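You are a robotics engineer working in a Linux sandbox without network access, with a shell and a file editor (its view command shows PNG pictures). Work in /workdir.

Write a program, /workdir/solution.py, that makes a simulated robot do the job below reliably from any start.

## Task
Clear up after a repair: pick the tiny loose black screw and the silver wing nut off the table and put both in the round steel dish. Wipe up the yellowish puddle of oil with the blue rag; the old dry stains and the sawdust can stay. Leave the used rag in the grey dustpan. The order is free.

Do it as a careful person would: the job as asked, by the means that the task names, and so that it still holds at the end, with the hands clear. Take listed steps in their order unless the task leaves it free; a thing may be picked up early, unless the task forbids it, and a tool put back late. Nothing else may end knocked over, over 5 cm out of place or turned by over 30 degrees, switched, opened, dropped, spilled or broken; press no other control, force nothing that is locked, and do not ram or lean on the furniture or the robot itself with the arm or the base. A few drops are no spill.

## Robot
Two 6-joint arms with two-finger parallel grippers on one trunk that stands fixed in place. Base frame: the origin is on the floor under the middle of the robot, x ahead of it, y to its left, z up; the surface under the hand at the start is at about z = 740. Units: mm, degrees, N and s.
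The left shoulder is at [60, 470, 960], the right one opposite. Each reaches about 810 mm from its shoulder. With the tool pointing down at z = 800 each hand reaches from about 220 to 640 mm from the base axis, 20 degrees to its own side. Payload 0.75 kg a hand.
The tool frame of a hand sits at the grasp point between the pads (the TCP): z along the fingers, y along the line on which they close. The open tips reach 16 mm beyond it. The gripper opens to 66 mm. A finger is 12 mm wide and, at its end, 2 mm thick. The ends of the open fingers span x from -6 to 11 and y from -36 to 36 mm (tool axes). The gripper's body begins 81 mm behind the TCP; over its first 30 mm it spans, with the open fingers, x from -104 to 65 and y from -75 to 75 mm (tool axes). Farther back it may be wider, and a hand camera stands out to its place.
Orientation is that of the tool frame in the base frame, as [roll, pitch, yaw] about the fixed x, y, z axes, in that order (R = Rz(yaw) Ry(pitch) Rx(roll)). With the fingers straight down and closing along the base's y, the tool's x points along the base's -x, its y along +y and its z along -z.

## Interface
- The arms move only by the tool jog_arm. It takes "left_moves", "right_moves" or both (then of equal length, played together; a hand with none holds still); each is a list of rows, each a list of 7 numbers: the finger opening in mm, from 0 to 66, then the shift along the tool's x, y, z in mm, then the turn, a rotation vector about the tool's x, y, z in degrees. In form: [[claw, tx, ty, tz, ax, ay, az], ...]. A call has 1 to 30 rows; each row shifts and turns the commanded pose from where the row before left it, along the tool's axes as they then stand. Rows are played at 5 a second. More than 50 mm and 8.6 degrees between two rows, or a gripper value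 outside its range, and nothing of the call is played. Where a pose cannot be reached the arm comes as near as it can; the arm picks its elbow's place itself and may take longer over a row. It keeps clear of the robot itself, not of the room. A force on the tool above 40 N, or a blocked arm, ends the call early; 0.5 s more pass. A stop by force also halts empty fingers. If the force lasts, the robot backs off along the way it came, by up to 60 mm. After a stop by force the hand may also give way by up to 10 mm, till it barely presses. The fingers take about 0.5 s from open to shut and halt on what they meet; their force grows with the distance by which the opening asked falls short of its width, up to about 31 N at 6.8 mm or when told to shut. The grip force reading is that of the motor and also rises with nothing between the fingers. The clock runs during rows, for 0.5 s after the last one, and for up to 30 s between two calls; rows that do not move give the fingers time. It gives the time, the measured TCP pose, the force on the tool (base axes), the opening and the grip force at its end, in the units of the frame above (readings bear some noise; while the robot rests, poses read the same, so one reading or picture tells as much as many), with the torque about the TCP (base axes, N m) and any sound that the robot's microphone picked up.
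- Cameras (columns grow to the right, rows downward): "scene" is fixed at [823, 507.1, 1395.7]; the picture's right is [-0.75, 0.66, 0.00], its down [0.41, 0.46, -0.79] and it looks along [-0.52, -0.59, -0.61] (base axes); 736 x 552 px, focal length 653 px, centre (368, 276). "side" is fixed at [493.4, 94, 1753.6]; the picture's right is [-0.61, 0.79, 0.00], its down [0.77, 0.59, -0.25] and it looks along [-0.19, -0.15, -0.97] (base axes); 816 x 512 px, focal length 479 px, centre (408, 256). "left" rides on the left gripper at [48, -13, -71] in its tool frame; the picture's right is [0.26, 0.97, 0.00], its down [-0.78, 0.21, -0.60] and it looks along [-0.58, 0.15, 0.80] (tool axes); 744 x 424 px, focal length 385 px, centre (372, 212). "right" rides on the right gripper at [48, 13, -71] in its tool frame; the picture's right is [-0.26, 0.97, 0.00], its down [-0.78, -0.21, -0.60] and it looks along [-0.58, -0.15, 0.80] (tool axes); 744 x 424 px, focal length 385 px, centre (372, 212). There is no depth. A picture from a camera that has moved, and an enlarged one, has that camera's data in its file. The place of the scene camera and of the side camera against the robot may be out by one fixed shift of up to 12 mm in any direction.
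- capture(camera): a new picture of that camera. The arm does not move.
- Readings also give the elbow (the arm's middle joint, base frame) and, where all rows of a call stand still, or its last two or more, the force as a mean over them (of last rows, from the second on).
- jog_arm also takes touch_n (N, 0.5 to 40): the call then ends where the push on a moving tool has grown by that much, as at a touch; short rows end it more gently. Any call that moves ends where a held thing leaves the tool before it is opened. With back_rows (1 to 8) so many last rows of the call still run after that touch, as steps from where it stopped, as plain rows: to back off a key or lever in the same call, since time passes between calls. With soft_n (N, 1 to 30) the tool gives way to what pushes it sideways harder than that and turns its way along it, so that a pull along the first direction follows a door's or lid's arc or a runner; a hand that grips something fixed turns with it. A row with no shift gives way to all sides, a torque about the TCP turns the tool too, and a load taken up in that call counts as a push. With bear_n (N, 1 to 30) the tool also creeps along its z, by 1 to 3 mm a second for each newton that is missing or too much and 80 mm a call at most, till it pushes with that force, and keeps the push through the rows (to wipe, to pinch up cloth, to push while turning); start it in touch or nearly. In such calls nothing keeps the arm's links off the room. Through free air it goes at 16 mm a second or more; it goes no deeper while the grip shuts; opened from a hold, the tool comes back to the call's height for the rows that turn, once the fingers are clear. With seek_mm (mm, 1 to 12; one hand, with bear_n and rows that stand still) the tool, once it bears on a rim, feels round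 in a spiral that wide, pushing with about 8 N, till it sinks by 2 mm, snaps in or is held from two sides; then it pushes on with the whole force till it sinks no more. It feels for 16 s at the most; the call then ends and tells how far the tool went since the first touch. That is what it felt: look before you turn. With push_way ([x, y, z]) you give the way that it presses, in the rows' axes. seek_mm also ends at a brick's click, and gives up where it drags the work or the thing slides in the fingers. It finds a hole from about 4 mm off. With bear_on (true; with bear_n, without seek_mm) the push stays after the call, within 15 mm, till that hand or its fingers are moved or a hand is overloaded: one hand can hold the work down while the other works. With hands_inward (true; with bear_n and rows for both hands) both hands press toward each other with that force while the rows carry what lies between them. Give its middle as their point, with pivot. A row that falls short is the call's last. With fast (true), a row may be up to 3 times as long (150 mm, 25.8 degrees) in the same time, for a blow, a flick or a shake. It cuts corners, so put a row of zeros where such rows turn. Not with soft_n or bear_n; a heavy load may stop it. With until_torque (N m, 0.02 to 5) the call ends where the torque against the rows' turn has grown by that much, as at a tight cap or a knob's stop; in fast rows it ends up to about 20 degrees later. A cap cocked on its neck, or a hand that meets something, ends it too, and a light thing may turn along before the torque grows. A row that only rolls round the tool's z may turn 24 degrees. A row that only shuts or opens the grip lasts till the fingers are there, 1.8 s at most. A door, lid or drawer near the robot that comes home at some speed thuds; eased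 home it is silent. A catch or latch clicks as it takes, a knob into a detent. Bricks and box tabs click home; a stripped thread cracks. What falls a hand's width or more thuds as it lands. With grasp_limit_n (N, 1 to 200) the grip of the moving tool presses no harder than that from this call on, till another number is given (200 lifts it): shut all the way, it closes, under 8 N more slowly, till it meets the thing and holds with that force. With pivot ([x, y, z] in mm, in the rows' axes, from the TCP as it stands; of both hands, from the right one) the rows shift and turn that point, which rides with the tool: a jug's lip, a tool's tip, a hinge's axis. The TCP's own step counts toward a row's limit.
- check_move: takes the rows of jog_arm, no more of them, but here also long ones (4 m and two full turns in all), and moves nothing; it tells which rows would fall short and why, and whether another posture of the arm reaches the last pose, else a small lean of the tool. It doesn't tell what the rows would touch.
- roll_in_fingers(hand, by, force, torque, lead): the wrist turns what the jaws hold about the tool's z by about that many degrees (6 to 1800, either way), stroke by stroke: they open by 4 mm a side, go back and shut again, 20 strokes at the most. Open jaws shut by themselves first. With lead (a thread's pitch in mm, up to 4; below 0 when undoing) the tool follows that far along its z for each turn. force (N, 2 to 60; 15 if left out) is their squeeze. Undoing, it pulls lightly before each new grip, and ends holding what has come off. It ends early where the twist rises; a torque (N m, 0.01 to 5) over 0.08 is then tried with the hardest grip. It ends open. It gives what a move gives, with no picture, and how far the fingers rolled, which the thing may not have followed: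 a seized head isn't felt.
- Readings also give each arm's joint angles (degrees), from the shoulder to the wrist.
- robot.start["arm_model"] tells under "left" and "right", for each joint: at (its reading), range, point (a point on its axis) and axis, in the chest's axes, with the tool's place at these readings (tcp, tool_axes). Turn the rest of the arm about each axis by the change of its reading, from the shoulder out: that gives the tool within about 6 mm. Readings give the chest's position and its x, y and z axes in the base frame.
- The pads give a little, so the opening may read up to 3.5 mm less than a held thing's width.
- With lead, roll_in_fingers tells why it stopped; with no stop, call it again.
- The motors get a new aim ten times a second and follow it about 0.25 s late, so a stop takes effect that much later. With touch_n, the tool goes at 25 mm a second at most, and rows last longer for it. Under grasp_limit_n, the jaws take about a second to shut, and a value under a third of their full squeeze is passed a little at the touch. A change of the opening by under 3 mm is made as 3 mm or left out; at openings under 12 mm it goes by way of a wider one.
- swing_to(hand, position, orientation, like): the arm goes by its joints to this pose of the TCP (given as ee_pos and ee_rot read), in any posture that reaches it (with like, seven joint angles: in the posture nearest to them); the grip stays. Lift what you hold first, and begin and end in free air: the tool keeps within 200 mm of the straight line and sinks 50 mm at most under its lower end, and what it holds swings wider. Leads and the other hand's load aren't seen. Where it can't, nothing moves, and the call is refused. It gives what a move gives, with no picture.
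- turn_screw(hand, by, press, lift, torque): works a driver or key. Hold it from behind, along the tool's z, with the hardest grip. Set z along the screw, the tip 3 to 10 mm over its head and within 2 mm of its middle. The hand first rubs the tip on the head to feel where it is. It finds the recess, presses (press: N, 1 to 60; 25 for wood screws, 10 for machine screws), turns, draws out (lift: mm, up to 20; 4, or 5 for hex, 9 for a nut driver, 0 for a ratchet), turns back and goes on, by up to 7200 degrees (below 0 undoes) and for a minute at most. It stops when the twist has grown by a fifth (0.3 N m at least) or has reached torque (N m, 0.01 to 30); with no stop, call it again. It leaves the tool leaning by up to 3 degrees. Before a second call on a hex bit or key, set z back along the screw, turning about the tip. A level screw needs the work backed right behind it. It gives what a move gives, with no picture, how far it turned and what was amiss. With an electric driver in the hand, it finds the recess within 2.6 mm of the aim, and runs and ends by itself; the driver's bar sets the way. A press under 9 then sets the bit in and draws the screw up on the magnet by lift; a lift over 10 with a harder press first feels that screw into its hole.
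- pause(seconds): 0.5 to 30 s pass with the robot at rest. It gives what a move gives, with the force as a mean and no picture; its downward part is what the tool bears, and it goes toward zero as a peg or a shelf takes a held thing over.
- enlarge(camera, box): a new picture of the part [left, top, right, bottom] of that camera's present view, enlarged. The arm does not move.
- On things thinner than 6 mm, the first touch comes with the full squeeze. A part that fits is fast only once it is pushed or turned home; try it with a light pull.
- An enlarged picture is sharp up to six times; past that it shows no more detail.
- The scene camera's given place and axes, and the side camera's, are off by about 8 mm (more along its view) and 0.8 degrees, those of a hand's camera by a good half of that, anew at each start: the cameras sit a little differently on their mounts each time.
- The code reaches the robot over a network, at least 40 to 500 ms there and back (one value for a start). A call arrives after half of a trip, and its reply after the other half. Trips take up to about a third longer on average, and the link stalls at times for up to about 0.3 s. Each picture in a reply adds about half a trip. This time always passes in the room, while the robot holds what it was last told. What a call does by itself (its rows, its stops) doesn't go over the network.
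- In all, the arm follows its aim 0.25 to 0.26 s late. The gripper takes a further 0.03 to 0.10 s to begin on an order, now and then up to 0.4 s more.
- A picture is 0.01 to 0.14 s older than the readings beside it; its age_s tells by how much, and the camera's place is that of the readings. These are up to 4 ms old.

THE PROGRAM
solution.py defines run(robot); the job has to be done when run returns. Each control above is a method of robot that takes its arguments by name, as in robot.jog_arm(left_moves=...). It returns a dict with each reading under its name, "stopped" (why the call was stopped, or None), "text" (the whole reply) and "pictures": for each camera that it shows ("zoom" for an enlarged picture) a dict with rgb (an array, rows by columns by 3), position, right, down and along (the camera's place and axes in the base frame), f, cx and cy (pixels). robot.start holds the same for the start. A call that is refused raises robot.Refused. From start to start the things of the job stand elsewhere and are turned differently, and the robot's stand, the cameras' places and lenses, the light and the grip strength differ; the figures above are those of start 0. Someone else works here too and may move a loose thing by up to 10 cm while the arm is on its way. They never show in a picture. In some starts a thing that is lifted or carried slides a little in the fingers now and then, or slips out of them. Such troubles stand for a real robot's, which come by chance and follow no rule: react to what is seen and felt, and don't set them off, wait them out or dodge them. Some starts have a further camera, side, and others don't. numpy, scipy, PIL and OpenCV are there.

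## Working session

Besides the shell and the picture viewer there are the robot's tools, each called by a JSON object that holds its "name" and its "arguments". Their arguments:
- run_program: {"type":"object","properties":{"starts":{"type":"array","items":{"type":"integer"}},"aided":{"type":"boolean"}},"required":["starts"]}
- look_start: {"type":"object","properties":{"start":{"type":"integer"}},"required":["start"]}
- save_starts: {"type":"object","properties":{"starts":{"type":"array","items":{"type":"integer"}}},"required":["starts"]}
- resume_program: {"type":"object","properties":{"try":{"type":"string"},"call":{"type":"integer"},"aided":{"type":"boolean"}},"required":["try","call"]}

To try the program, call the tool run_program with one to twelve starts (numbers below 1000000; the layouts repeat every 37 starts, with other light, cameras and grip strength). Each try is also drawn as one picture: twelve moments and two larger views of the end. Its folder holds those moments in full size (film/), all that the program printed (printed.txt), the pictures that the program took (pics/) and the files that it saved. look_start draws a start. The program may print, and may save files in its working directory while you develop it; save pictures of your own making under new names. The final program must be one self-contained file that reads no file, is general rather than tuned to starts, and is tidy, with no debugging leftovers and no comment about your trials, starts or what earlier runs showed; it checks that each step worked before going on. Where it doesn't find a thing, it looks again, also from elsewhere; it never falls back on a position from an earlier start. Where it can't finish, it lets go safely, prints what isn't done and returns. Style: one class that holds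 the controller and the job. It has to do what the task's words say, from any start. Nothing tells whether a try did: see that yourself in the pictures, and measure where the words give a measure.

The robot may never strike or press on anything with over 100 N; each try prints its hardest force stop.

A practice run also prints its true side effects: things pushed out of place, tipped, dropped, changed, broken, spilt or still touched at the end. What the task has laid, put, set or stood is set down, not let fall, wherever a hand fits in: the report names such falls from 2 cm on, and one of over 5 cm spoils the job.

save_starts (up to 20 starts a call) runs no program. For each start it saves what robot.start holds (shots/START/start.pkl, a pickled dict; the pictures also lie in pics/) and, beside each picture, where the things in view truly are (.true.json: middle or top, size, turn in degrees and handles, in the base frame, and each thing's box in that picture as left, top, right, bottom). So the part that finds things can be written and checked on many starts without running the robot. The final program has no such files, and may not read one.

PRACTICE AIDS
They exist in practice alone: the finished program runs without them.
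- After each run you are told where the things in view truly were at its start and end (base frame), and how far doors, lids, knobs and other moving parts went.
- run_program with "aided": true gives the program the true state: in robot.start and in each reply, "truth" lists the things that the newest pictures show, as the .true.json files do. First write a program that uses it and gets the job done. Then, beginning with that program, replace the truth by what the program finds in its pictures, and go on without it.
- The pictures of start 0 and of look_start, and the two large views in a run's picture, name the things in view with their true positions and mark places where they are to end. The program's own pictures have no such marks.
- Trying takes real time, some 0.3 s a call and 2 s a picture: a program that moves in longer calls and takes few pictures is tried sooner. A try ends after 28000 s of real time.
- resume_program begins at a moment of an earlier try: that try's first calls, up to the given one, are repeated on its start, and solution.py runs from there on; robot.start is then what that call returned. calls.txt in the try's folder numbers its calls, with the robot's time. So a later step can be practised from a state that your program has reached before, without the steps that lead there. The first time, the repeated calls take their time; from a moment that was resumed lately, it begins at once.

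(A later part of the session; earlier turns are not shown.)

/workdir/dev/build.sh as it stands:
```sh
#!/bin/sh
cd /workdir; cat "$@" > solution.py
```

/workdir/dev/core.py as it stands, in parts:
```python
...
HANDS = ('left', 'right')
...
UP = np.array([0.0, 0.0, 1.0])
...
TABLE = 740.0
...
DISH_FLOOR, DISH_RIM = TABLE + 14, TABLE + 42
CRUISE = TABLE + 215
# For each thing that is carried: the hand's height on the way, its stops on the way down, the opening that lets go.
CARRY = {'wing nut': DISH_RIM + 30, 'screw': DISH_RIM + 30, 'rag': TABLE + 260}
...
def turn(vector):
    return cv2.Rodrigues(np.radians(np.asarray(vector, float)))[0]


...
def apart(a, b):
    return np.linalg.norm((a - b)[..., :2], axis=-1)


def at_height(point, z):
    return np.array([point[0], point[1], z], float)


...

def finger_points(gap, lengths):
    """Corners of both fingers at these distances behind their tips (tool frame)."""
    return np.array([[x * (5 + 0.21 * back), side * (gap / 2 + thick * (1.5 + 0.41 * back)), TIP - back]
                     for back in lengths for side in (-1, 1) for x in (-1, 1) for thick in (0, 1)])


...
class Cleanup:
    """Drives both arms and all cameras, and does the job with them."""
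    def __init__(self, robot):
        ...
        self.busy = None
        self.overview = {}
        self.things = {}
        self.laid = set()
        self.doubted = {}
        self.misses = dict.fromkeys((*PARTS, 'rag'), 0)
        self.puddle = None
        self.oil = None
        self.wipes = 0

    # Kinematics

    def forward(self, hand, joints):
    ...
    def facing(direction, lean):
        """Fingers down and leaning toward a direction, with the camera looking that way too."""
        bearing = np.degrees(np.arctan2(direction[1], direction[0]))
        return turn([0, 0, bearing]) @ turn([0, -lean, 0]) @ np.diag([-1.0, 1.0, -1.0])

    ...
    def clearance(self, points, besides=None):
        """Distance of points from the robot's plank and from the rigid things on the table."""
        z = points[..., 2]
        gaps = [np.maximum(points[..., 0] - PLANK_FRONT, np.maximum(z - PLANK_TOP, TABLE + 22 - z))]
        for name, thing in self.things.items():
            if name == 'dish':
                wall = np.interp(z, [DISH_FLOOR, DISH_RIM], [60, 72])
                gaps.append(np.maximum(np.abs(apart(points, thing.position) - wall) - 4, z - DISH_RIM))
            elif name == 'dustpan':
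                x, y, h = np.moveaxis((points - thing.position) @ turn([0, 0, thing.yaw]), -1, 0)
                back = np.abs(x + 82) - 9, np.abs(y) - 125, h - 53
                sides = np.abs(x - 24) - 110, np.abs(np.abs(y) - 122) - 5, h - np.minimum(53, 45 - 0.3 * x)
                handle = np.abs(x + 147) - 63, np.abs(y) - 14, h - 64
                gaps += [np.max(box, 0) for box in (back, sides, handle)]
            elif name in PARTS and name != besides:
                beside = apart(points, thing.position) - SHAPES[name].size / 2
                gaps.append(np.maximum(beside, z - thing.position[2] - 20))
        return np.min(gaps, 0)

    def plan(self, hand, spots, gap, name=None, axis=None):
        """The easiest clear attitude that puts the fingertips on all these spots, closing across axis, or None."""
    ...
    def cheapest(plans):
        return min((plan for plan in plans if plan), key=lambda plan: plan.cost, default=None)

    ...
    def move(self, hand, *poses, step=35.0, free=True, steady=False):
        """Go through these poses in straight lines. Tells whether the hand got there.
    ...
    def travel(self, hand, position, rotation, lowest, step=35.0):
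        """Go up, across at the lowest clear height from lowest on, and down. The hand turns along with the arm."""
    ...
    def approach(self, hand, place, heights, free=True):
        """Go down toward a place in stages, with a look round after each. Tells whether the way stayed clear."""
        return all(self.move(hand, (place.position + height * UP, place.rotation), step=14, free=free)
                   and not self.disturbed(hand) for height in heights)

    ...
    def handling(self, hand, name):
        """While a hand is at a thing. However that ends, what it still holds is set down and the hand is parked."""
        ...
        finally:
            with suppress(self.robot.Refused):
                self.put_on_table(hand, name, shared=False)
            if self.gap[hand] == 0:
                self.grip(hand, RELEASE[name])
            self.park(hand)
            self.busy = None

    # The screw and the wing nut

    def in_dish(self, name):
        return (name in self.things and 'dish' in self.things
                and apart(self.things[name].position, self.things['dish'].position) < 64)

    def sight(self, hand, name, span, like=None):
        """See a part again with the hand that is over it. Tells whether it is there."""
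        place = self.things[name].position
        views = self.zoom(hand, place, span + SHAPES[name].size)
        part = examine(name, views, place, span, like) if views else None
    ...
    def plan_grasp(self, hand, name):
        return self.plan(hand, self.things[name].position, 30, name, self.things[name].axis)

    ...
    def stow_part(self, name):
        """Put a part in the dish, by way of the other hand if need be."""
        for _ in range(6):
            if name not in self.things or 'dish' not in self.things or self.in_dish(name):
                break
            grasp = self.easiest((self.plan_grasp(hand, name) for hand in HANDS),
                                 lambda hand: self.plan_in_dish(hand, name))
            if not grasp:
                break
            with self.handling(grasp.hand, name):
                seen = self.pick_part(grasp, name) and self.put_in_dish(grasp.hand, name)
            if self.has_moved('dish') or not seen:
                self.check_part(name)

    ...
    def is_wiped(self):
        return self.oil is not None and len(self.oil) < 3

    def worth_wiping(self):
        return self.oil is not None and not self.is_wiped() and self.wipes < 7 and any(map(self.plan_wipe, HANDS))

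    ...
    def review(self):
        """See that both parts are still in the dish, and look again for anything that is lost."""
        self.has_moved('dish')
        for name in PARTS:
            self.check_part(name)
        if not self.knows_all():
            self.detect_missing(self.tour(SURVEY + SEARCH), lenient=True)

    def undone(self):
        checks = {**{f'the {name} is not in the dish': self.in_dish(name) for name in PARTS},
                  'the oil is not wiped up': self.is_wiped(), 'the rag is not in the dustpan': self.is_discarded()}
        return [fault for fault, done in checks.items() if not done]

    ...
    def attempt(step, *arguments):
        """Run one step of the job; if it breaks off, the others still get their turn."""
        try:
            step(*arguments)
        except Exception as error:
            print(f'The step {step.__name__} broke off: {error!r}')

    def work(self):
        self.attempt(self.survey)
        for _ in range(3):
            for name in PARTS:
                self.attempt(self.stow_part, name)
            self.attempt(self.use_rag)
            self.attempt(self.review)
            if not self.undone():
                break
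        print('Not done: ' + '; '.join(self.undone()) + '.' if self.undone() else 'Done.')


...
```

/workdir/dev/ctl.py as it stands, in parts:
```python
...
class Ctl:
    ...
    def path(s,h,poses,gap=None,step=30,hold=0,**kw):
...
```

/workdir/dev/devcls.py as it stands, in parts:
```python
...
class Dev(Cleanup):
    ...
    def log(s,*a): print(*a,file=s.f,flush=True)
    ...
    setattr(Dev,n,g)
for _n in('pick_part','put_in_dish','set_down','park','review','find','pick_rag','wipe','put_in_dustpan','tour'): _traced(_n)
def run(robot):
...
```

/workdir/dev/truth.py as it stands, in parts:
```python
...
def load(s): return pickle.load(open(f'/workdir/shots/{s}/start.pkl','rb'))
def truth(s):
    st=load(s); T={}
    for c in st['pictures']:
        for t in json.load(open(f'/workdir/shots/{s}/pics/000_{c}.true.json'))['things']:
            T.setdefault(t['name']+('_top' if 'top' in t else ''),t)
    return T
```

View /workdir/runs/033_start770902/film.png

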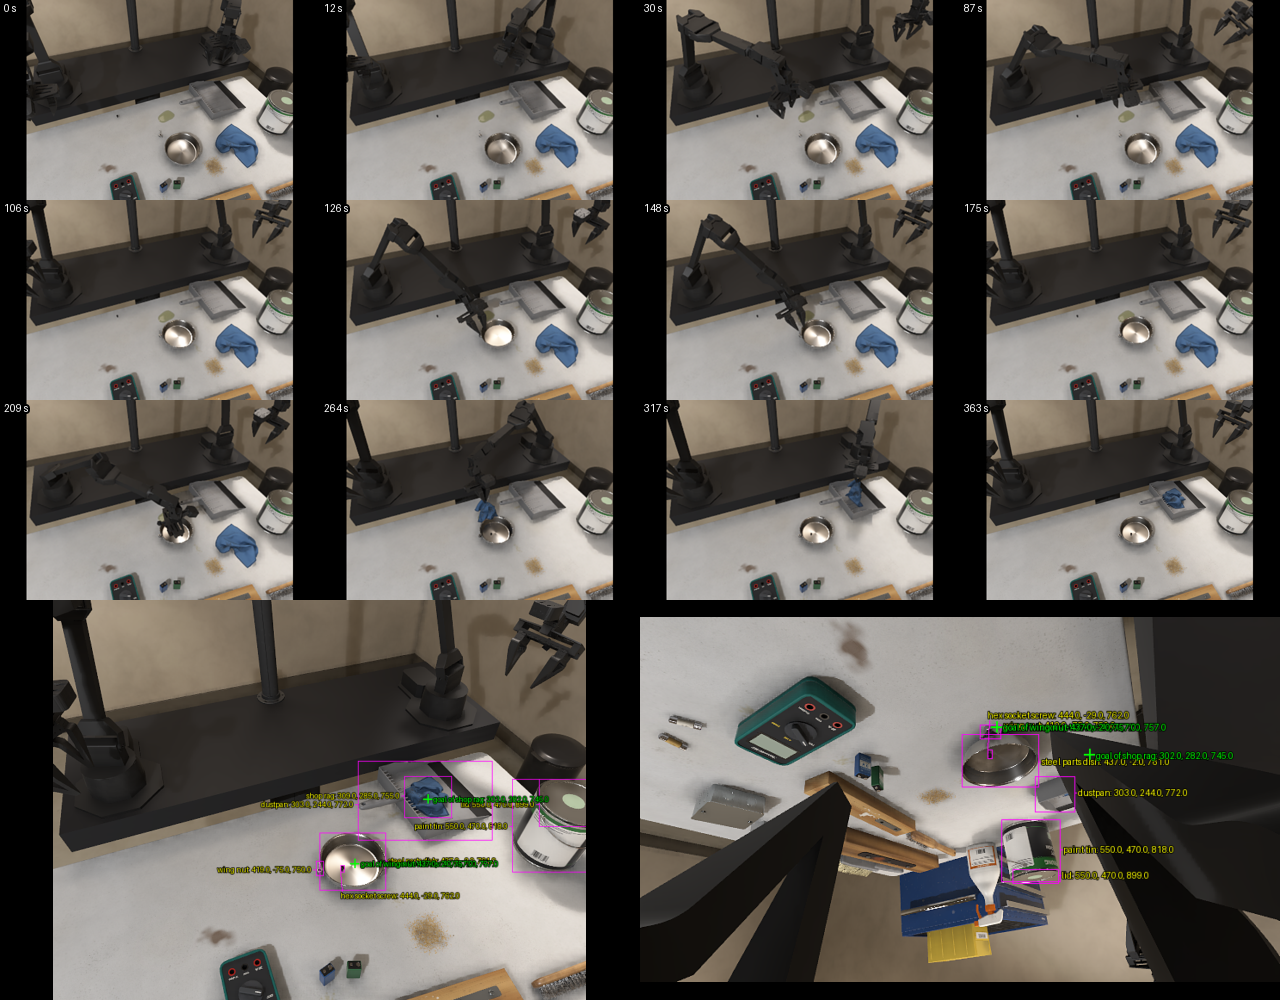

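```bash
cd /workdir; cat > dev/exp_nut.py <<'EOF'

def job(c):
    c.attempt(c.survey)
    c.attempt(c.stow_part,'wing nut')
    c.log({k:v.position.round(0) for k,v in c.things.items()}, c.undone())
EOF
dev/build.sh dev/core.py dev/devcls.py dev/exp_nut.py; tail -5 solution.py
```

```text
def job(c):
    c.attempt(c.survey)
    c.attempt(c.stow_part,'wing nut')
    c.log({k:v.position.round(0) for k,v in c.things.items()}, c.undone())
```

{"name": "run_program", "arguments": {"starts": [770902], "aided": true}}

```text
start 770902: the program ran to its end; ended at 164 s after 139 calls; force stops 0; side effects: none; picture: runs/034_start770902/film.png
truly, at the start (base frame, mm): hex socket screw middle [237.0, -233.0, 748.0], turned -100.0 degrees; steel parts dish middle [534.0, -18.0, 761.0], turned -178.0 degrees; wing nut middle [419.0, -72.0, 750.0], turned -9.0 degrees; shop rag middle [597.0, 237.0, 751.0], its own corners [[625.0, 264.0, 741.0], [697.0, 204.0, 741.0], [606.0, 129.0, 765.0], [479.0, 280.0, 741.0]], 54% lying open; dustpan top [302.0, 282.0, 745.0], turned 92.0 degrees; dustpan middle [303.0, 244.0, 772.0], turned 92.0 degrees; lid middle [550.0, 470.0, 899.0], turned -90.0 degrees; multimeter dial middle [636.0, -290.0, 779.0], turned to -60.0 degrees (shut -60.0, open 60.0); paint tin middle [550.0, 470.0, 818.0], turned -90.0 degrees; multimeter middle [650.0, -290.0, 757.0], turned -90.0 degrees
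truly, at the end (base frame, mm): hex socket screw middle [237.0, -233.0, 748.0], turned -100.0 degrees; steel parts dish middle [547.0, -99.0, 761.0], turned 180.0 degrees; wing nut middle [561.0, -112.0, 764.0], turned 33.0 degrees; shop rag middle [597.0, 237.0, 751.0], its own corners [[625.0, 264.0, 741.0], [697.0, 204.0, 741.0], [606.0, 129.0, 765.0], [479.0, 280.0, 741.0]], 54% lying open; dustpan top [302.0, 282.0, 745.0], turned 92.0 degrees; lid middle [550.0, 470.0, 899.0], turned -90.0 degrees; paint tin middle [550.0, 470.0, 818.0], turned -90.0 degrees; dustpan middle [303.0, 244.0, 772.0], turned 92.0 degrees
truly, parts that move: multimeter dial turns from -60 (shut) to 60 (open) degrees: -60 at the start, -60 to -60 on the way, -60 at the end
```

```bash
cd /workdir; cut -c1-190 runs/034_start770902/log.txt | head -70; echo; cut -c1-160 dev/exp_resume.py | head -30
```

```text
  0.8 > park ['left']
  4.8 > park ['right']
  6.9 > tour []
 19.3 > park ['left']
 35.3 > park ['right']
cal
left [-0.44  0.55  0.62  2.85 -2.73  2.88 -0.77 10.62  9.76  0.12  0.51 -0.  ] [-4.25  2.98  2.63] [186. 179. 174.]
right [ 1.52  0.22 -0.01 -3.66 -1.16  2.06 -0.68 -5.82  3.8  -0.41  0.91 -0.01] [1.87 5.97 0.48] [168. 176. 180.]
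scene [ 0.06 -0.41 -0.64  0.61  9.89 -5.83] None [176. 167. 160.]
side [ 0.03  0.07 -0.01 25.81  3.21  0.9 ] None [178. 169. 164.]
   fit dish v0.. n14 -> [541. -17. 740.] yaw 0 rest 0 score 0.57 next [0.26, 0.23, 0.19] | err [7. 1.]
   fit dustpan v0.. n14 -> [306. 286. 740.] yaw 92 rest 0 score 0.51 next [0.33, 0.19, 0.13] | err [4. 4.]
   fit wing nut v0.. n14 -> [424. -74. 740.] yaw -6 rest 0 score 0.47 next [0.3, 0.3, 0.3] | err [ 5. -2.]
   ex wing nut v14 n4 [424. -74. 740.] -> 0.52 r0 yaw 174 d [0. 1.] err [ 5. -1.]
   fit screw v0.. n14 -> [ 241. -237.  740.] yaw 0 rest 0 score 0.70 next [0.43, 0.35, 0.34] | err [ 4. -4.]
   ex screw v18 n4 [ 241. -237.  740.] -> 0.59 r0 yaw 0 d [-2.  1.] err [ 3. -3.]
   rag v0.. (array([589., 235., 750.]), 24750, 0.0) [597. 237. 751.]
   oil v0.. (907, array([324.,  -3., 740.]))
 81.4 > pick_part ['wing nut']
 89.3 right -> [421. -73. 818.] err [-0.2  1.  -0.1] lean 0 F [3.9, 3.7, 5.6] gap 29.9 
   MOVED dish [550. -97. 740.] 0.48 [547. -99. 761.]
 93.1 > set_down ['right', 'wing nut']
 93.1 > park ['right']
105.2 > find ['wing nut']
   ex wing nut v32 n4 [424. -73. 740.] -> 0.53 r0 yaw 174 d [-1.  0.] err [ 4. -1.]
108.1 > pick_part ['wing nut']
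116.2 right -> [420. -73. 818.] err [ 0.8 -1.6  0.3] lean 0 F [2.5, 4.2, 5.1] gap 29.9 
121.8 right -> [420. -73. 788.] err [-0.8  0.2 -0.1] lean 0 F [4.8, 2.0, 4.9] gap 29.9 
   ex wing nut v48 n1 [423. -73. 740.] -> 0.57 r0 yaw 171 d [ 1. -6.] err [ 5. -7.]
128.7 right -> [421. -79. 767.] err [ 0.5 -1.8 -1. ] lean 0 F [-3.1, -2.2, 4.8] gap 29.9 
134.6 right -> [421. -77. 767.] err [ 1.4 -4.3 -3. ] lean 0 F [-3.1, -4.5, 4.3] gap 29.9 
135.4 right -> [420. -75. 767.] err [ 2.6 -5.  -3.3] lean 0 F [-13.7, -16.1, 2.9] gap 29.9 
136.2 right -> [419. -74. 767.] err [ 2.1 -4.7 -3.4] lean 0 F [-10.7, -12.7, 3.3] gap 29.9 
137.0 right touch [419. -74. 756.]: 3.7/8N xy [ 1.7 -5.1] F [-12.1, -14.2, 8.0] 
   ex wing nut v55 n1 [424. -79. 740.] -> 0.47 r0 yaw 171 d [1. 0.] err [ 6. -7.]
    straddle wing nut off(seen) [-1.4 -0.1  0. ]  off(read) [-0.8 -0.1  0. ]
139.2 right grip 0 -> 11.7/33.1 [421.1 -78.2 759.4]
140.4 right -> [421. -78. 781.] err [-1.2 -0.3 -0.9] lean 0 F [15.1, 15.1, -8.1] gap 11.5 
140.4 > put_in_dish ['right', 'wing nut']
140.4 > set_down ['right', 'wing nut']
141.6 right -> [420. -78. 812.] err [-0.1  0.5  1.2] lean 0 F [-1.5, -1.8, -8.4] gap 11.5 
143.8 right -> [ 560. -119.  812.] err [1.3 0.2 2.2] lean 12 F [-22.4, -15.1, 1.0] gap 11.5 
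147.4 right -> [ 560. -119.  781.] err [ 0.2  1.1 -0.3] lean 12 F [3.7, 2.6, 4.5] gap 11.5 
150.3 right touch [ 560. -119.  771.]: 4.2/6N 4.1/7N 4.1/9N xy [-0.   0.7] F [-8.0, -5.4, 8.6] 
152.4 right grip 24 -> 23.7/0.0 [ 560.1 -117.4  776.8]
153.8 right -> [ 560. -117.  807.] err [ 0.7 -0.3 -2.3] lean 12 F [0.2, -0.9, -8.4] gap 23.7 
   ex wing nut v62 n1 [ 564. -115.  754.] -> 0.53 r0 yaw 33 d [4. 3.] err [ 7. -0.]
153.8 > set_down ['right', 'wing nut']
153.8 > park ['right']
{'dish': array([550., -97., 740.]), 'dustpan': array([306., 286., 740.]), 'screw': array([ 240., -236.,  740.]), 'rag': array([589., 235., 750.]), 'wing nut': array([ 568., -112.,  754.])} [
cpu 49 mem 286


_run=run
def run(robot):
    st=dict(robot.start); print(sorted(st))
    st.setdefault('arm_model',{'left': {'at': [54.1, 27.71, 0.0, 68.39, 0.07, 84.8, 53.99], 'range': [[-175.0, 175.0], [-104.0, 70.0], [0.0, 0.0], [2.0, 178.0],
    class R:
        start=st; Refused=robot.Refused
        def __getattr__(s,k): return getattr(robot,k)
    _run(R())
_survey=Dev.survey
def survey(s):
    _survey(s); s.puddle=s.oil=np.array([[338.0, 10.0, 740.0], [338.0, 12.0, 740.0], [338.0, 14.0, 740.0], [338.0, 16.0, 740.0], [340.0, 4.0, 740.0], [340.0, 6.
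Dev.survey=survey
```

```bash
cd /workdir; export OMP_NUM_THREADS=1 OPENBLAS_NUM_THREADS=1; ls shots | tr '\n' ' '; echo; cat dev/truth.py | head -30; cat dev/feas.py | head -50
```

```text
0 1 10 1000 11 12 13 14 15 16 17 18 19 2 20 2000 21 22 23 24 25 26 27 28 29 3 30 3000 31 32 33 34 35 36 37 38 39 4 40 41 42 43 44 45 46 5 50000 6 7 700001 8 9 
import json,pickle,numpy as np
def load(s): return pickle.load(open(f'/workdir/shots/{s}/start.pkl','rb'))
def truth(s):
    st=load(s); T={}
    for c in st['pictures']:
        for t in json.load(open(f'/workdir/shots/{s}/pics/000_{c}.true.json'))['things']:
            T.setdefault(t['name']+('_top' if 'top' in t else ''),t)
    return T
import sys,time; sys.path.insert(0,'/workdir/dev')
from core import *
import truth
N=SimpleNamespace
def lean(p): return '  --   ' if not p else '%2.0f/%.1f'%(np.degrees(np.arccos(min(1,-p.rotation[2,2]))),p.cost)
def go(a):
    L,reach=a; T=truth.truth(L); c=Cleanup(N(start=truth.load(L))); c.reach=dict.fromkeys(HANDS,reach)
    g=lambda n:at_height(T[n].get('top',T[n].get('centre')),TABLE)
    if 'hex socket screw' not in T or 'wing nut' not in T: return '%d missing'%L
    c.things={'dish':N(position=g('steel parts dish')),'dustpan':N(position=g('dustpan_top'),yaw=T['dustpan_top']['yaw']),'screw':N(position=g('hex socket screw'),axis=None),'wing nut':N(position=g('wing nut'),axis=turn([0,0,T['wing nut']['yaw']])[:,0])}
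    o='%2d dish %s'%(L,c.things['dish'].position[:2].astype(int))
    for n in PARTS:
        G=[c.plan_grasp(h,n) for h in HANDS]; P=[c.plan_in_dish(h,n) for h in HANDS]
        o+=' | %s %s %s > %s %s'%(n[:2],*map(lean,G),*map(lean,P)); e=c.easiest(G,lambda h:P[HANDS.index(h)])
        p=(e and P[HANDS.index(e.hand)]) or c.cheapest(P)
        if p: c.things[n].position=p.position-p.offset
        if not(e and p): o+=' XXX'
    return o+' | pan %s %s'%tuple(lean(c.plan_in_dustpan(h)) for h in HANDS)
if __name__=='__main__':
    from multiprocessing import Pool
    for o in Pool(2).imap(go,[(L,float(sys.argv[1])) for L in range(37)]): print(o)
```

{"name": "save_starts", "arguments": {"starts": [770902]}}

```text
shots/770902: start.pkl, pics/000_scene.true.json, pics/000_right.true.json, pics/000_left.true.json, pics/000_side.true.json
```

```bash
cd /workdir; export OMP_NUM_THREADS=1 OPENBLAS_NUM_THREADS=1; cat > dev/near.py <<'EOF'
import sys; sys.path.insert(0,'/workdir/dev')
from core import *
import truth
N=SimpleNamespace
def lean(p): return '  --   ' if not p else '%2.0f/%4.1f'%(np.degrees(np.arccos(min(1,-p.rotation[2,2]))),p.cost)
D=[]
for L in list(range(47)):
    T=truth.truth(L); g=lambda n:at_height(T[n].get('top',T[n].get('centre')),TABLE)
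    D+=[(round(float(apart(g(n),g('steel parts dish')))),L,n[:4]) for n in ('hex socket screw','wing nut') if n in T]
print(sorted(D)[:14])
c=Cleanup(N(start=truth.load(770902)))
dish=np.array([437.,-2,TABLE])
for r in (72,80,88,96,104,112):
    o='%3d'%r
    for a in (-104,180,0,-45):
        u=turn([0,0,a])[:,0]
        for ax in (turn([0,0,a+90])[:,0],None):
            c.things={'dish':N(position=dish),'wing nut':N(position=dish+r*u,axis=ax)}
            o+=' | '+lean(c.cheapest(c.plan_grasp(h,'wing nut') for h in HANDS))
    print(o)
EOF
python dev/near.py
```

```text
[(107, 32, 'wing'), (109, 10, 'wing'), (111, 14, 'wing'), (111, 29, 'wing'), (113, 3, 'wing'), (113, 40, 'wing'), (121, 21, 'wing'), (121, 35, 'wing'), (123, 33, 'wing'), (126, 23, 'wing'), (127, 7, 'wing'), (127, 44, 'wing'), (131, 8, 'wing'), (131, 13, 'wing')]
 72 |   --    | 30/ 6.0 |   --    | 30/ 6.4 |   --    |   --    |   --    | 27/10.2
 80 |   --    | 27/ 2.7 |   --    | 27/ 3.0 |   --    |   --    |   --    | 27/ 5.0
 88 | 51/10.7 | 15/ 1.6 | 51/10.5 | 15/ 1.9 |   --    |   --    | 51/12.4 | 27/ 3.5
 96 | 48/ 7.4 |  3/ 0.7 | 48/ 7.1 |  3/ 0.9 |   --    |   --    | 48/ 8.0 |  9/ 2.8
104 | 39/ 5.7 |  0/ 0.2 | 39/ 5.5 |  0/ 0.5 |   --    |   --    | 45/ 5.7 | 15/ 2.4
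112 |  9/ 3.1 |  0/ 0.1 |  9/ 2.9 |  0/ 0.3 |   --    | 27/10.0 | 15/ 2.8 | 15/ 2.0
```

```bash
cd /workdir; for f in runs/*/log.txt; do if grep -q MOVED $f; then echo "$f: $(grep -n -E '> (pick_part|pick_rag|put_in_dish|wipe|put_in_dustpan)|MOVED' $f | awk '/MOVED/{print prev " => " $0} {prev=$0}' | cut -c1-130 | tr '\n' ';')"; fi; done; ls runs/*/log.txt | wc -l
```

```text
runs/014_start29/log.txt: 81:283.4 > put_in_dish ['right', 'screw'] => 85:   MOVED dish;
runs/017_start661/log.txt: 28:103.6 > put_in_dish ['right', 'wing nut'] => 30:   MOVED dish;
runs/021_start875508/log.txt: 19: 81.5 > pick_part ['wing nut'] => 21:   MOVED dish [491. -40. 740.] 0.57 [489. -39. 761.];
runs/024_start163986/log.txt: 19: 80.8 > pick_part ['wing nut'] => 21:   MOVED dish [435. -18. 740.] 0.52 [429. -19. 761.];
runs/024_start289622/log.txt: 19: 86.7 > pick_part ['wing nut'] => 21:   MOVED dish [445.   3. 740.] 0.56 [444.   6. 761.];91:321.0 > wipe ['left'] => 96:   MOVED dish [469.  16. 740.] 0.56 [465.  16. 761.];
runs/026_start289622/log.txt: 25:331.9 > wipe ['left'] => 30:   MOVED dish [460.  -9. 740.] 0.55 [458.  -6. 761.];
runs/034_start770902/log.txt: 19: 81.4 > pick_part ['wing nut'] => 21:   MOVED dish [550. -97. 740.] 0.48 [547. -99. 761.];
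94
```

```bash
cd /workdir; python - <<'EOF'
s=open('dev/core.py').read()
def rep(a,b):
    global s
    assert s.count(a)==1,(a,s.count(a)); s=s.replace(a,b)
rep('''def finger_points(gap, lengths):''','''def dish_radius(z):
    return np.interp(z, [DISH_FLOOR, DISH_RIM], [60, 72])


def finger_points(gap, lengths):''')
rep('''                wall = np.interp(z, [DISH_FLOOR, DISH_RIM], [60, 72])
                gaps.append(np.maximum(np.abs(apart(points, thing.position) - wall) - 4, z - DISH_RIM))
''','''                gaps.append(np.maximum(np.abs(apart(points, thing.position) - dish_radius(z)) - 4, z - DISH_RIM))
''')
rep('''        self.wipes = 0

    # Kinematics''','''        self.wipes = 0
        self.leeway = DISH_LEEWAY

    # Kinematics''')
rep('''CRUISE = TABLE + 215
''','''# How far in all the dish may be pushed aside and still count as standing in its place.
DISH_LEEWAY = 36.0
CRUISE = TABLE + 215
''')
rep('''    # The screw and the wing nut

''','''    def make_room(self, points, room):
        """Push the dish aside, from within, if any of these points lies less than room from its middle."""
        if 'dish' not in self.things:
            return
        centre = at_height(self.things['dish'].position, DISH_FLOOR + 10)
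        shift = min(room + 20 - apart(points, centre).min(), self.leeway)
        away = self.facing(points.mean(0) - centre, 0)[:, 0]
        push = shift > 20 and self.cheapest(self.plan(hand, centre + 40 * turn([0, 0, angle]) @ away, 4)
                                            for hand in HANDS for angle in (0, 15, -15))
        if not push:
            return
        hand, way = push.hand, (push.position - push.offset - centre) / 40
        fingers = push.position + finger_points(4, range(0, 40, 3)) @ push.rotation.T
        slack = np.min((dish_radius(fingers[:, 2]) - (fingers - centre) @ way)[fingers[:, 2] < DISH_RIM])
        with self.handling(hand, 'dish'):
            self.gap[hand] = 4.0
            if (self.travel(hand, push.position + 110 * UP, push.rotation, CRUISE)
                    and self.approach(hand, push, (62, 30, 0))):
                self.leeway -= shift
                self.move(hand, (push.position + (slack + shift) * way, push.rotation), step=8, free=False)
        self.review()

    # The screw and the wing nut

''')
rep('''        for _ in range(6):
            if name not in self.things or 'dish' not in self.things or self.in_dish(name):
''','''        for _ in range(6):
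            if name in self.things and not self.in_dish(name):
                self.make_room(self.things[name].position[None], 100)
            if name not in self.things or 'dish' not in self.things or self.in_dish(name):
''')
rep('''        for _ in range(6):
            wet = self.worth_wiping()
''','''        if self.puddle is not None and not self.is_wiped():
            self.make_room(self.puddle, 70)
        for _ in range(6):
            wet = self.worth_wiping()
''')
open('dev/core.py','w').write(s)
EOF
python - <<'EOF'
import pickle,numpy as np
st=pickle.load(open('/workdir/shots/770902/start.pkl','rb'))
am=st['arm_model']
import json
def plain(o):
    if isinstance(o,dict): return {k:plain(v) for k,v in o.items()}
    return np.asarray(o).tolist()
open('/workdir/dev/exp_res2.py','w').write('''

_run=run
def run(robot):
    st=dict(robot.start); st.update(robot.pause(seconds=0.5))
    st['arm_model']=%r
    st.setdefault('chest position',%r); st['pictures']=dict.fromkeys(%r)
    class R:
        start=st; Refused=robot.Refused
        def __getattr__(s,k): return getattr(robot,k)
    _run(R())
'''%(plain(am),plain(st['chest position']),list(st['pictures'])))
EOF
sed -i "s/for _n in('pick_part',/for _n in('make_room','pick_part',/" dev/devcls.py
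dev/build.sh dev/core.py dev/devcls.py dev/exp_nut.py dev/exp_res2.py; awk 'length>120' dev/core.py; python -c "import ast;ast.parse(open('solution.py').read())"
```

```text
(no output)
```

{"name": "resume_program", "arguments": {"try": "033_start770902", "call": 69, "aided": true}}

```text
start 770902: the program ran to its end; ended at 294 s after 172 calls; force stops 0; side effects: parts dish was pushed out of place; picture: runs/036_start770902/film.png
truly, at the start (base frame, mm): hex socket screw middle [237.0, -233.0, 748.0], turned -100.0 degrees; steel parts dish middle [534.0, -18.0, 761.0], turned -178.0 degrees; wing nut middle [419.0, -72.0, 750.0], turned -9.0 degrees; shop rag middle [597.0, 237.0, 751.0], its own corners [[625.0, 264.0, 741.0], [697.0, 204.0, 741.0], [606.0, 129.0, 765.0], [479.0, 280.0, 741.0]], 54% lying open; dustpan top [302.0, 282.0, 745.0], turned 92.0 degrees; dustpan middle [303.0, 244.0, 772.0], turned 92.0 degrees; lid middle [550.0, 470.0, 899.0], turned -90.0 degrees; multimeter dial middle [636.0, -290.0, 779.0], turned to -60.0 degrees (shut -60.0, open 60.0); paint tin middle [550.0, 470.0, 818.0], turned -90.0 degrees; multimeter middle [650.0, -290.0, 757.0], turned -90.0 degrees
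truly, at the end (base frame, mm): hex socket screw middle [237.0, -233.0, 748.0], turned -100.0 degrees; steel parts dish middle [465.0, 32.0, 761.0], turned -180.0 degrees; wing nut middle [498.0, 35.0, 764.0], turned 47.0 degrees; shop rag middle [597.0, 237.0, 751.0], its own corners [[625.0, 264.0, 741.0], [697.0, 204.0, 741.0], [606.0, 129.0, 765.0], [479.0, 280.0, 741.0]], 54% lying open; dustpan top [302.0, 282.0, 745.0], turned 92.0 degrees; lid middle [550.0, 470.0, 899.0], turned -90.0 degrees; paint tin middle [550.0, 470.0, 818.0], turned -90.0 degrees; dustpan middle [303.0, 244.0, 772.0], turned 92.0 degrees
truly, parts that move: multimeter dial turns from -60 (shut) to 60 (open) degrees: -60 at the start, -60 to -60 on the way, -60 at the end
```

```bash
cd /workdir; cut -c1-200 runs/036_start770902/log.txt | head -70; cat runs/036_start770902/printed.txt
```

```text
108.0 > park ['left']
113.2 > park ['right']
117.7 > tour []
130.1 > park ['left']
146.2 > park ['right']
cal
left [-0.39  0.5   0.43  2.9  -2.43  2.94 -0.64  9.72  7.97  0.    0.41  0.  ] [-3.85  2.7   2.87] [188. 182. 178.]
right [ 1.57  0.14  0.04 -3.6  -1.15  2.14 -0.5  -4.65  2.66 -0.37  1.05 -0.04] [ 1.4   6.28 -0.03] [173. 182. 186.]
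scene [ 0.08 -0.35 -0.69 -1.45 10.34 -8.93] None [176. 167. 161.]
side [ 0.09 -0.05 -0.01 23.62  2.48 -2.65] None [179. 171. 165.]
   fit dish v0.. n14 -> [466.   0. 740.] yaw 0 rest 0 score 0.62 next [0.25, 0.23, 0.18] | err [6. 0.]
   fit dustpan v0.. n14 -> [306. 286. 740.] yaw 92 rest 0 score 0.52 next [0.32, 0.2, 0.19] | err [4. 4.]
   fit wing nut v0.. n14 -> [422. -73. 740.] yaw 171 rest 0 score 0.39 next [0.3, 0.3, 0.28] | err [ 3. -1.]
   ex wing nut v14 n4 [422. -73. 740.] -> 0.54 r0 yaw 171 d [1. 1.] err [ 4. -0.]
   fit screw v0.. n14 -> [ 240. -235.  740.] yaw 0 rest 0 score 0.67 next [0.43, 0.37, 0.32] | err [ 4. -2.]
   ex screw v18 n4 [ 240. -235.  740.] -> 0.60 r0 yaw 0 d [-1.  0.] err [ 2. -2.]
   rag v0.. (array([588., 234., 750.]), 24669, 0.0) [597. 237. 751.]
   oil v0.. (913, array([323.,  -3., 740.]))
192.4 > make_room []
205.5 left -> [473.  40. 811.] err [-0.4 -1.4  0.1] lean 12 F [3.5, -3.4, 4.7] gap 3.7 
210.5 left -> [473.  40. 781.] err [-0.6  0.3 -2.4] lean 12 F [-2.4, 2.3, 3.6] gap 3.7 
216.4 left -> [488.  94. 781.] err [-1.3 -2.9  2.1] lean 13 F [17.3, -18.2, -6.1] gap 3.2 
216.4 > set_down ['left', 'dish']
216.4 > park ['left']
217.8 left -> [487.  91. 828.] err [ 0.6  1.9 -1. ] lean 13 F [-0.7, 0.4, -7.5] gap 3.7 
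223.5 > review []
   MOVED dish [472.  32. 740.] 0.58 [465.  32. 761.]
227.8 > find ['wing nut']
   ex wing nut v44 n4 [423. -72. 740.] -> 0.53 r0 yaw 174 d [0. 0.] err [ 4. -0.]
230.2 > find ['screw']
   ex screw v48 n4 [ 239. -235.  740.] -> 0.60 r0 yaw 0 d [0. 0.] err [ 2. -2.]
234.0 > pick_part ['wing nut']
241.5 right -> [417. -73. 819.] err [ 0.8 -0.3 -1.8] lean 12 F [2.2, 2.8, 5.1] gap 29.9 
246.7 right -> [417. -73. 789.] err [ 0.7 -1.1 -0.8] lean 12 F [3.1, 2.6, 5.0] gap 29.9 
   ex wing nut v64 n1 [423. -72. 740.] -> 0.47 r0 yaw 171 d [ 3. -3.] err [ 7. -4.]
252.8 right -> [421. -77. 768.] err [-0.3 -1.5 -2.2] lean 12 F [1.8, 2.0, 5.6] gap 29.9 
258.0 right -> [421. -76. 768.] err [-1.1 -3.2 -4.4] lean 12 F [-11.7, -13.9, 2.9] gap 29.9 
258.8 right -> [422. -74. 768.] err [-0.2 -3.2 -4.1] lean 12 F [-12.0, -14.2, 3.3] gap 29.9 
259.6 right touch [422. -74. 757.]: 3.4/12N xy [-0.9 -3.6] F [-12.2, -13.8, 12.0] 
   ex wing nut v71 n1 [426. -76. 740.] -> 0.42 r0 yaw 174 d [1. 1.] err [ 8. -3.]
    straddle wing nut off(seen) [-1.8  1.8  0.4]  off(read) [-0.6  1.5  0.2]
261.9 right grip 0 -> 11.7/32.7 [420.3 -77.8 761.4]
263.3 right -> [420. -78. 783.] err [ 0.3 -0.3  0.6] lean 12 F [13.0, 14.0, -8.2] gap 11.7 
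263.3 > put_in_dish ['right', 'wing nut']
263.3 > set_down ['right', 'wing nut']
264.5 right -> [421. -78. 812.] err [0.8 3.2 1.4] lean 12 F [-0.2, -1.7, -9.0] gap 11.7 
266.9 right -> [494.  29. 812.] err [-1.5  0.3 -1.4] lean 30 F [-15.1, -17.0, 4.4] gap 11.7 
272.6 right -> [494.  29. 780.] err [-0.6 -1.2 -2.5] lean 30 F [3.6, 4.0, 3.8] gap 11.5 
277.6 right touch [494.  29. 770.]: 6.8/10N xy [-0.3 -0.7] F [-14.7, -16.7, 10.4] 
279.6 right grip 24 -> 23.7/0.0 [494.1  27.6 777.4]
281.0 right -> [494.  28. 807.] err [-0.4  0.2  0.4] lean 30 F [7.9, 8.1, -7.4] gap 23.7 
   ex wing nut v84 n1 [499.  34. 754.] -> 0.48 r0 yaw 48 d [6. 4.] err [7. 3.]
281.0 > set_down ['right', 'wing nut']
281.0 > park ['right']
{'dish': array([472.,  32., 740.]), 'dustpan': array([306., 286., 740.]), 'rag': array([588., 234., 750.]), 'wing nut': array([505.,  38., 754.]), 'screw': array([ 239., -235.,  740.])} ['the screw is
cpu 54 mem 290
```

View /workdir/runs/036_start770902/film.png

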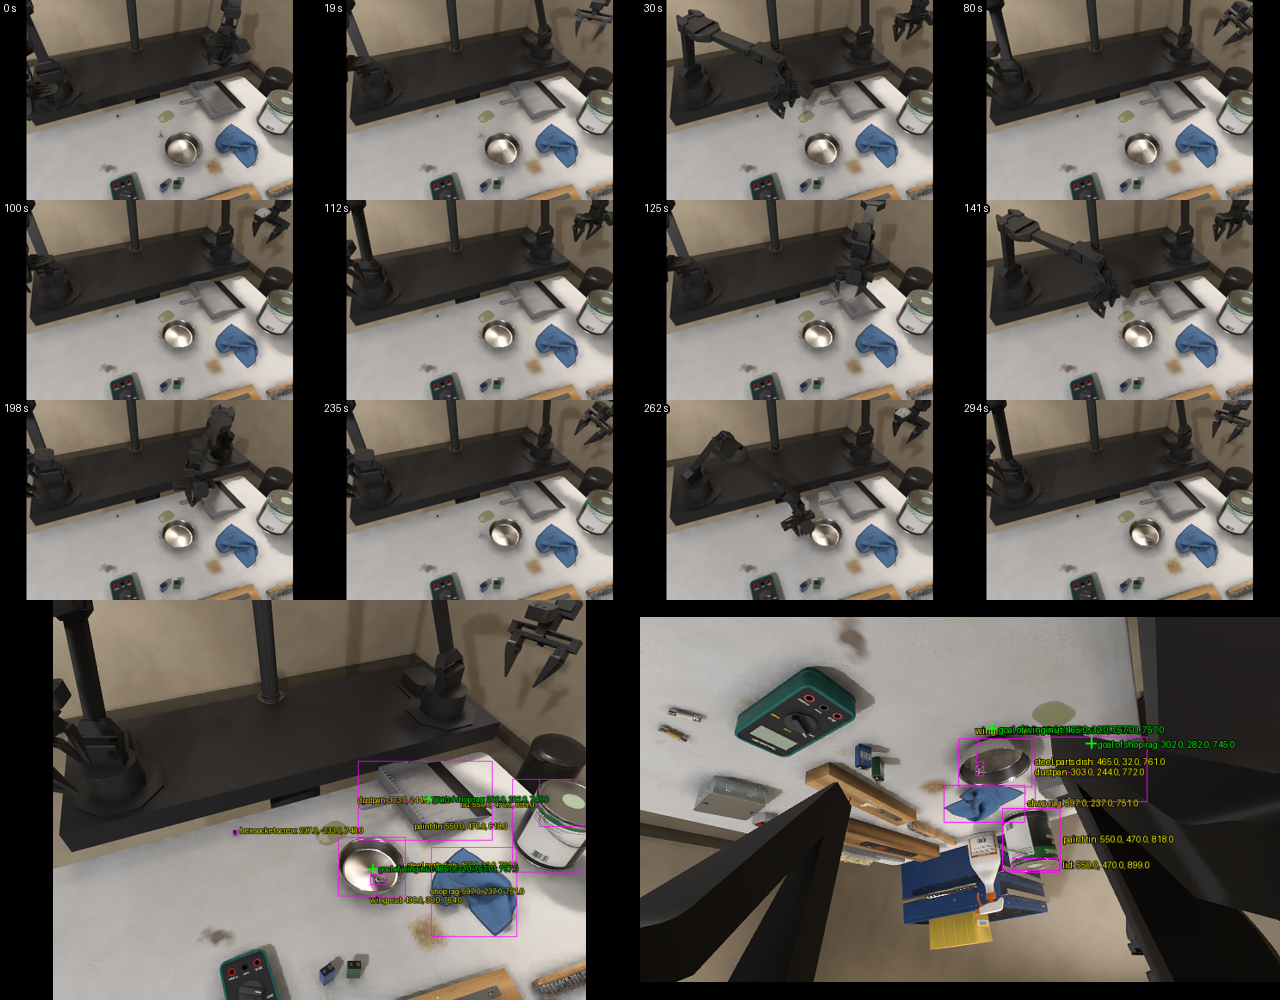

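```bash
cd /workdir; printf 'def run(robot):\n    robot.pause(seconds=1)\n' > solution.py
```

```text
(no output)
```

{"name": "resume_program", "arguments": {"try": "033_start770902", "call": 69, "aided": true}}

```text
start 770902: the program ran to its end; ended at 108 s after 1 calls; force stops 0; side effects: none; picture: runs/037_start770902/film.png
truly, at the start (base frame, mm): hex socket screw middle [237.0, -233.0, 748.0], turned -100.0 degrees; steel parts dish middle [534.0, -18.0, 761.0], turned -178.0 degrees; wing nut middle [419.0, -72.0, 750.0], turned -9.0 degrees; shop rag middle [597.0, 237.0, 751.0], its own corners [[625.0, 264.0, 741.0], [697.0, 204.0, 741.0], [606.0, 129.0, 765.0], [479.0, 280.0, 741.0]], 54% lying open; dustpan top [302.0, 282.0, 745.0], turned 92.0 degrees; dustpan middle [303.0, 244.0, 772.0], turned 92.0 degrees; lid middle [550.0, 470.0, 899.0], turned -90.0 degrees; multimeter dial middle [636.0, -290.0, 779.0], turned to -60.0 degrees (shut -60.0, open 60.0); paint tin middle [550.0, 470.0, 818.0], turned -90.0 degrees; multimeter middle [650.0, -290.0, 757.0], turned -90.0 degrees
truly, at the end (base frame, mm): hex socket screw middle [237.0, -233.0, 748.0], turned -100.0 degrees; steel parts dish middle [460.0, 0.0, 761.0], turned -177.0 degrees; wing nut middle [419.0, -72.0, 750.0], turned -9.0 degrees; shop rag middle [597.0, 237.0, 751.0], its own corners [[625.0, 264.0, 741.0], [697.0, 204.0, 741.0], [606.0, 129.0, 765.0], [479.0, 280.0, 741.0]], 54% lying open; dustpan top [302.0, 282.0, 745.0], turned 92.0 degrees; lid middle [550.0, 470.0, 899.0], turned -90.0 degrees; paint tin middle [550.0, 470.0, 818.0], turned -90.0 degrees; dustpan middle [303.0, 244.0, 772.0], turned 92.0 degrees
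truly, parts that move: multimeter dial turns from -60 (shut) to 60 (open) degrees: -60 at the start, -60 to -60 on the way, -60 at the end
```

```bash
cd /workdir; python - <<'EOF'
s=open('dev/core.py').read()
def rep(a,b):
    global s
    assert s.count(a)==1,(a,s.count(a)); s=s.replace(a,b)
a=s.index('    def make_room(self'); b=s.index('    # The screw and the wing nut')
s=s[:a]+'''    # The dish

    def push_dish(self, way):
        """Slide the dish a few centimetres along a level unit vector, with the fingertips from within."""
        centre = at_height(self.things['dish'].position, DISH_FLOOR + 10)
        plans = (self.cheapest(self.plan(hand, centre + radius * way, 4) for hand in HANDS) for radius in (40, 20, 0))
        push = next(filter(None, plans), None)
        if not push:
            return
        hand, fingers = push.hand, push.position + finger_points(4, range(0, 40, 3)) @ push.rotation.T
        slack = np.min((dish_radius(fingers[:, 2]) - (fingers - centre) @ way)[fingers[:, 2] < DISH_RIM])
        with self.handling(hand, 'dish'):
            self.gap[hand] = 4.0
            if (self.travel(hand, push.position + 110 * UP, push.rotation, CRUISE)
                    and self.approach(hand, push, (62, 30, 0))):
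                self.move(hand, (push.position + (slack + DISH_PUSH) * way, push.rotation), step=8, free=False)
                self.pushed += way

    def make_room(self, points, room):
        """Push the dish aside if any of these points is less than room from its middle."""
        dish = self.things.get('dish')
        if dish and not self.pushed.any() and apart(points, dish.position).min() < room:
            self.push_dish(self.facing(points.mean(0) - dish.position, 0)[:, 0])
            self.review()

    def restore_dish(self):
        """Push the dish back to where it stood."""
        if 'dish' in self.things and self.pushed.any():
            self.push_dish(-self.pushed)

'''+s[b:]
rep('''        self.leeway = DISH_LEEWAY
''','''        self.pushed = np.zeros(3)
''')
rep('''# How far in all the dish may be pushed aside and still count as standing in its place.
DISH_LEEWAY = 36.0
''','''DISH_PUSH = 38.0
''')
rep('''            self.attempt(self.use_rag)
''','''            self.attempt(self.use_rag)
            self.attempt(self.restore_dish)
''')
open('dev/core.py','w').write(s)
EOF
sed -i "s/for _n in('make_room','pick_part',/for _n in('push_dish','pick_part',/" dev/devcls.py
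dev/build.sh dev/core.py dev/devcls.py dev/exp_res2.py; awk 'length>120' dev/core.py; python -c "import ast;ast.parse(open('solution.py').read())"
```

```text
(no output)
```

{"name": "resume_program", "arguments": {"try": "033_start770902", "call": 69, "aided": true}}

```text
start 770902: the program ran to its end; ended at 500 s after 391 calls; force stops 0; side effects: none; picture: runs/038_start770902/film.png
truly, at the start (base frame, mm): hex socket screw middle [237.0, -233.0, 748.0], turned -100.0 degrees; steel parts dish middle [534.0, -18.0, 761.0], turned -178.0 degrees; wing nut middle [419.0, -72.0, 750.0], turned -9.0 degrees; shop rag middle [597.0, 237.0, 751.0], its own corners [[625.0, 264.0, 741.0], [697.0, 204.0, 741.0], [606.0, 129.0, 765.0], [479.0, 280.0, 741.0]], 54% lying open; dustpan top [302.0, 282.0, 745.0], turned 92.0 degrees; dustpan middle [303.0, 244.0, 772.0], turned 92.0 degrees; lid middle [550.0, 470.0, 899.0], turned -90.0 degrees; multimeter dial middle [636.0, -290.0, 779.0], turned to -60.0 degrees (shut -60.0, open 60.0); paint tin middle [550.0, 470.0, 818.0], turned -90.0 degrees; multimeter middle [650.0, -290.0, 757.0], turned -90.0 degrees
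truly, at the end (base frame, mm): hex socket screw middle [441.0, 16.0, 758.0], turned -44.0 degrees; steel parts dish middle [459.0, 5.0, 761.0], turned 180.0 degrees; wing nut middle [495.0, 13.0, 764.0], turned 52.0 degrees; shop rag middle [291.0, 266.0, 755.0], its own corners [[287.0, 298.0, 745.0], [354.0, 287.0, 746.0], [295.0, 266.0, 744.0], [215.0, 237.0, 747.0]], 23% lying open; dustpan top [302.0, 282.0, 745.0], turned 92.0 degrees; lid middle [550.0, 470.0, 899.0], turned -90.0 degrees; paint tin middle [550.0, 470.0, 818.0], turned -90.0 degrees; dustpan middle [303.0, 244.0, 772.0], turned 92.0 degrees
truly, parts that move: multimeter dial turns from -60 (shut) to 60 (open) degrees: -60 at the start, -60 to -60 on the way, -60 at the end; degreaser bottle trigger turns from 0 (shut) to 20 (open) degrees: -0 at the start, -0 to -0 on the way, -0 at the end
Done.
```

```bash
cd /workdir; export OMP_NUM_THREADS=1 OPENBLAS_NUM_THREADS=1; grep -n -E -A7 'push_dish' runs/038_start770902/log.txt | cut -c1-170; grep -E 'MOVED|!!|FAILED|oil' runs/038_start770902/log.txt | cut -c1-170
```

```text
19:192.3 > push_dish []
20-205.2 left -> [482.  38. 811.] err [ 0.7  0.1 -0.1] lean 15 F [3.9, -3.6, 4.6] gap 3.7 
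21-210.2 left -> [482.  38. 781.] err [-1.1  0.6 -2. ] lean 15 F [-3.9, 2.5, 5.2] gap 3.7 
22-216.1 left -> [512.  87. 781.] err [-1.8 -3.2  0.9] lean 15 F [17.9, -19.0, -6.3] gap 3.2 
23-216.1 > set_down ['left', 'dish']
24-216.1 > park ['left']
25-217.5 left -> [510.  84. 827.] err [-0.4  1.9 -2.3] lean 15 F [-1.3, 0.2, -9.2] gap 3.7 
26-223.3 > review []
--
100:461.2 > push_dish []
101-473.0 left -> [458.   4. 811.] err [-0.3  0.6 -1.5] lean 18 F [-0.4, -1.4, 5.2] gap 4.1 
102-477.9 left -> [458.   4. 781.] err [-0.5  0.3  0.3] lean 18 F [3.0, -4.2, 4.6] gap 4.1 
103-483.9 left -> [427. -46. 781.] err [ 3.7  5.9 -1.3] lean 18 F [-14.0, 26.4, 4.2] gap 3.9 
104-483.9 > set_down ['left', 'dish']
105-483.9 > park ['left']
106-485.4 left -> [431. -40. 824.] err [-0.9 -0.3 -2.3] lean 18 F [5.0, -6.3, -7.7] gap 4.1 
107-491.7 > review []
   oil v0.. (909, array([323.,  -3., 740.]))
   MOVED dish [482.  34. 740.] 0.58 [475.  34. 761.]
   oil v148.. (0, '')
   oil v171.. (0, '')
   MOVED dish [463.   5. 740.] 0.57 [459.   5. 761.]
```

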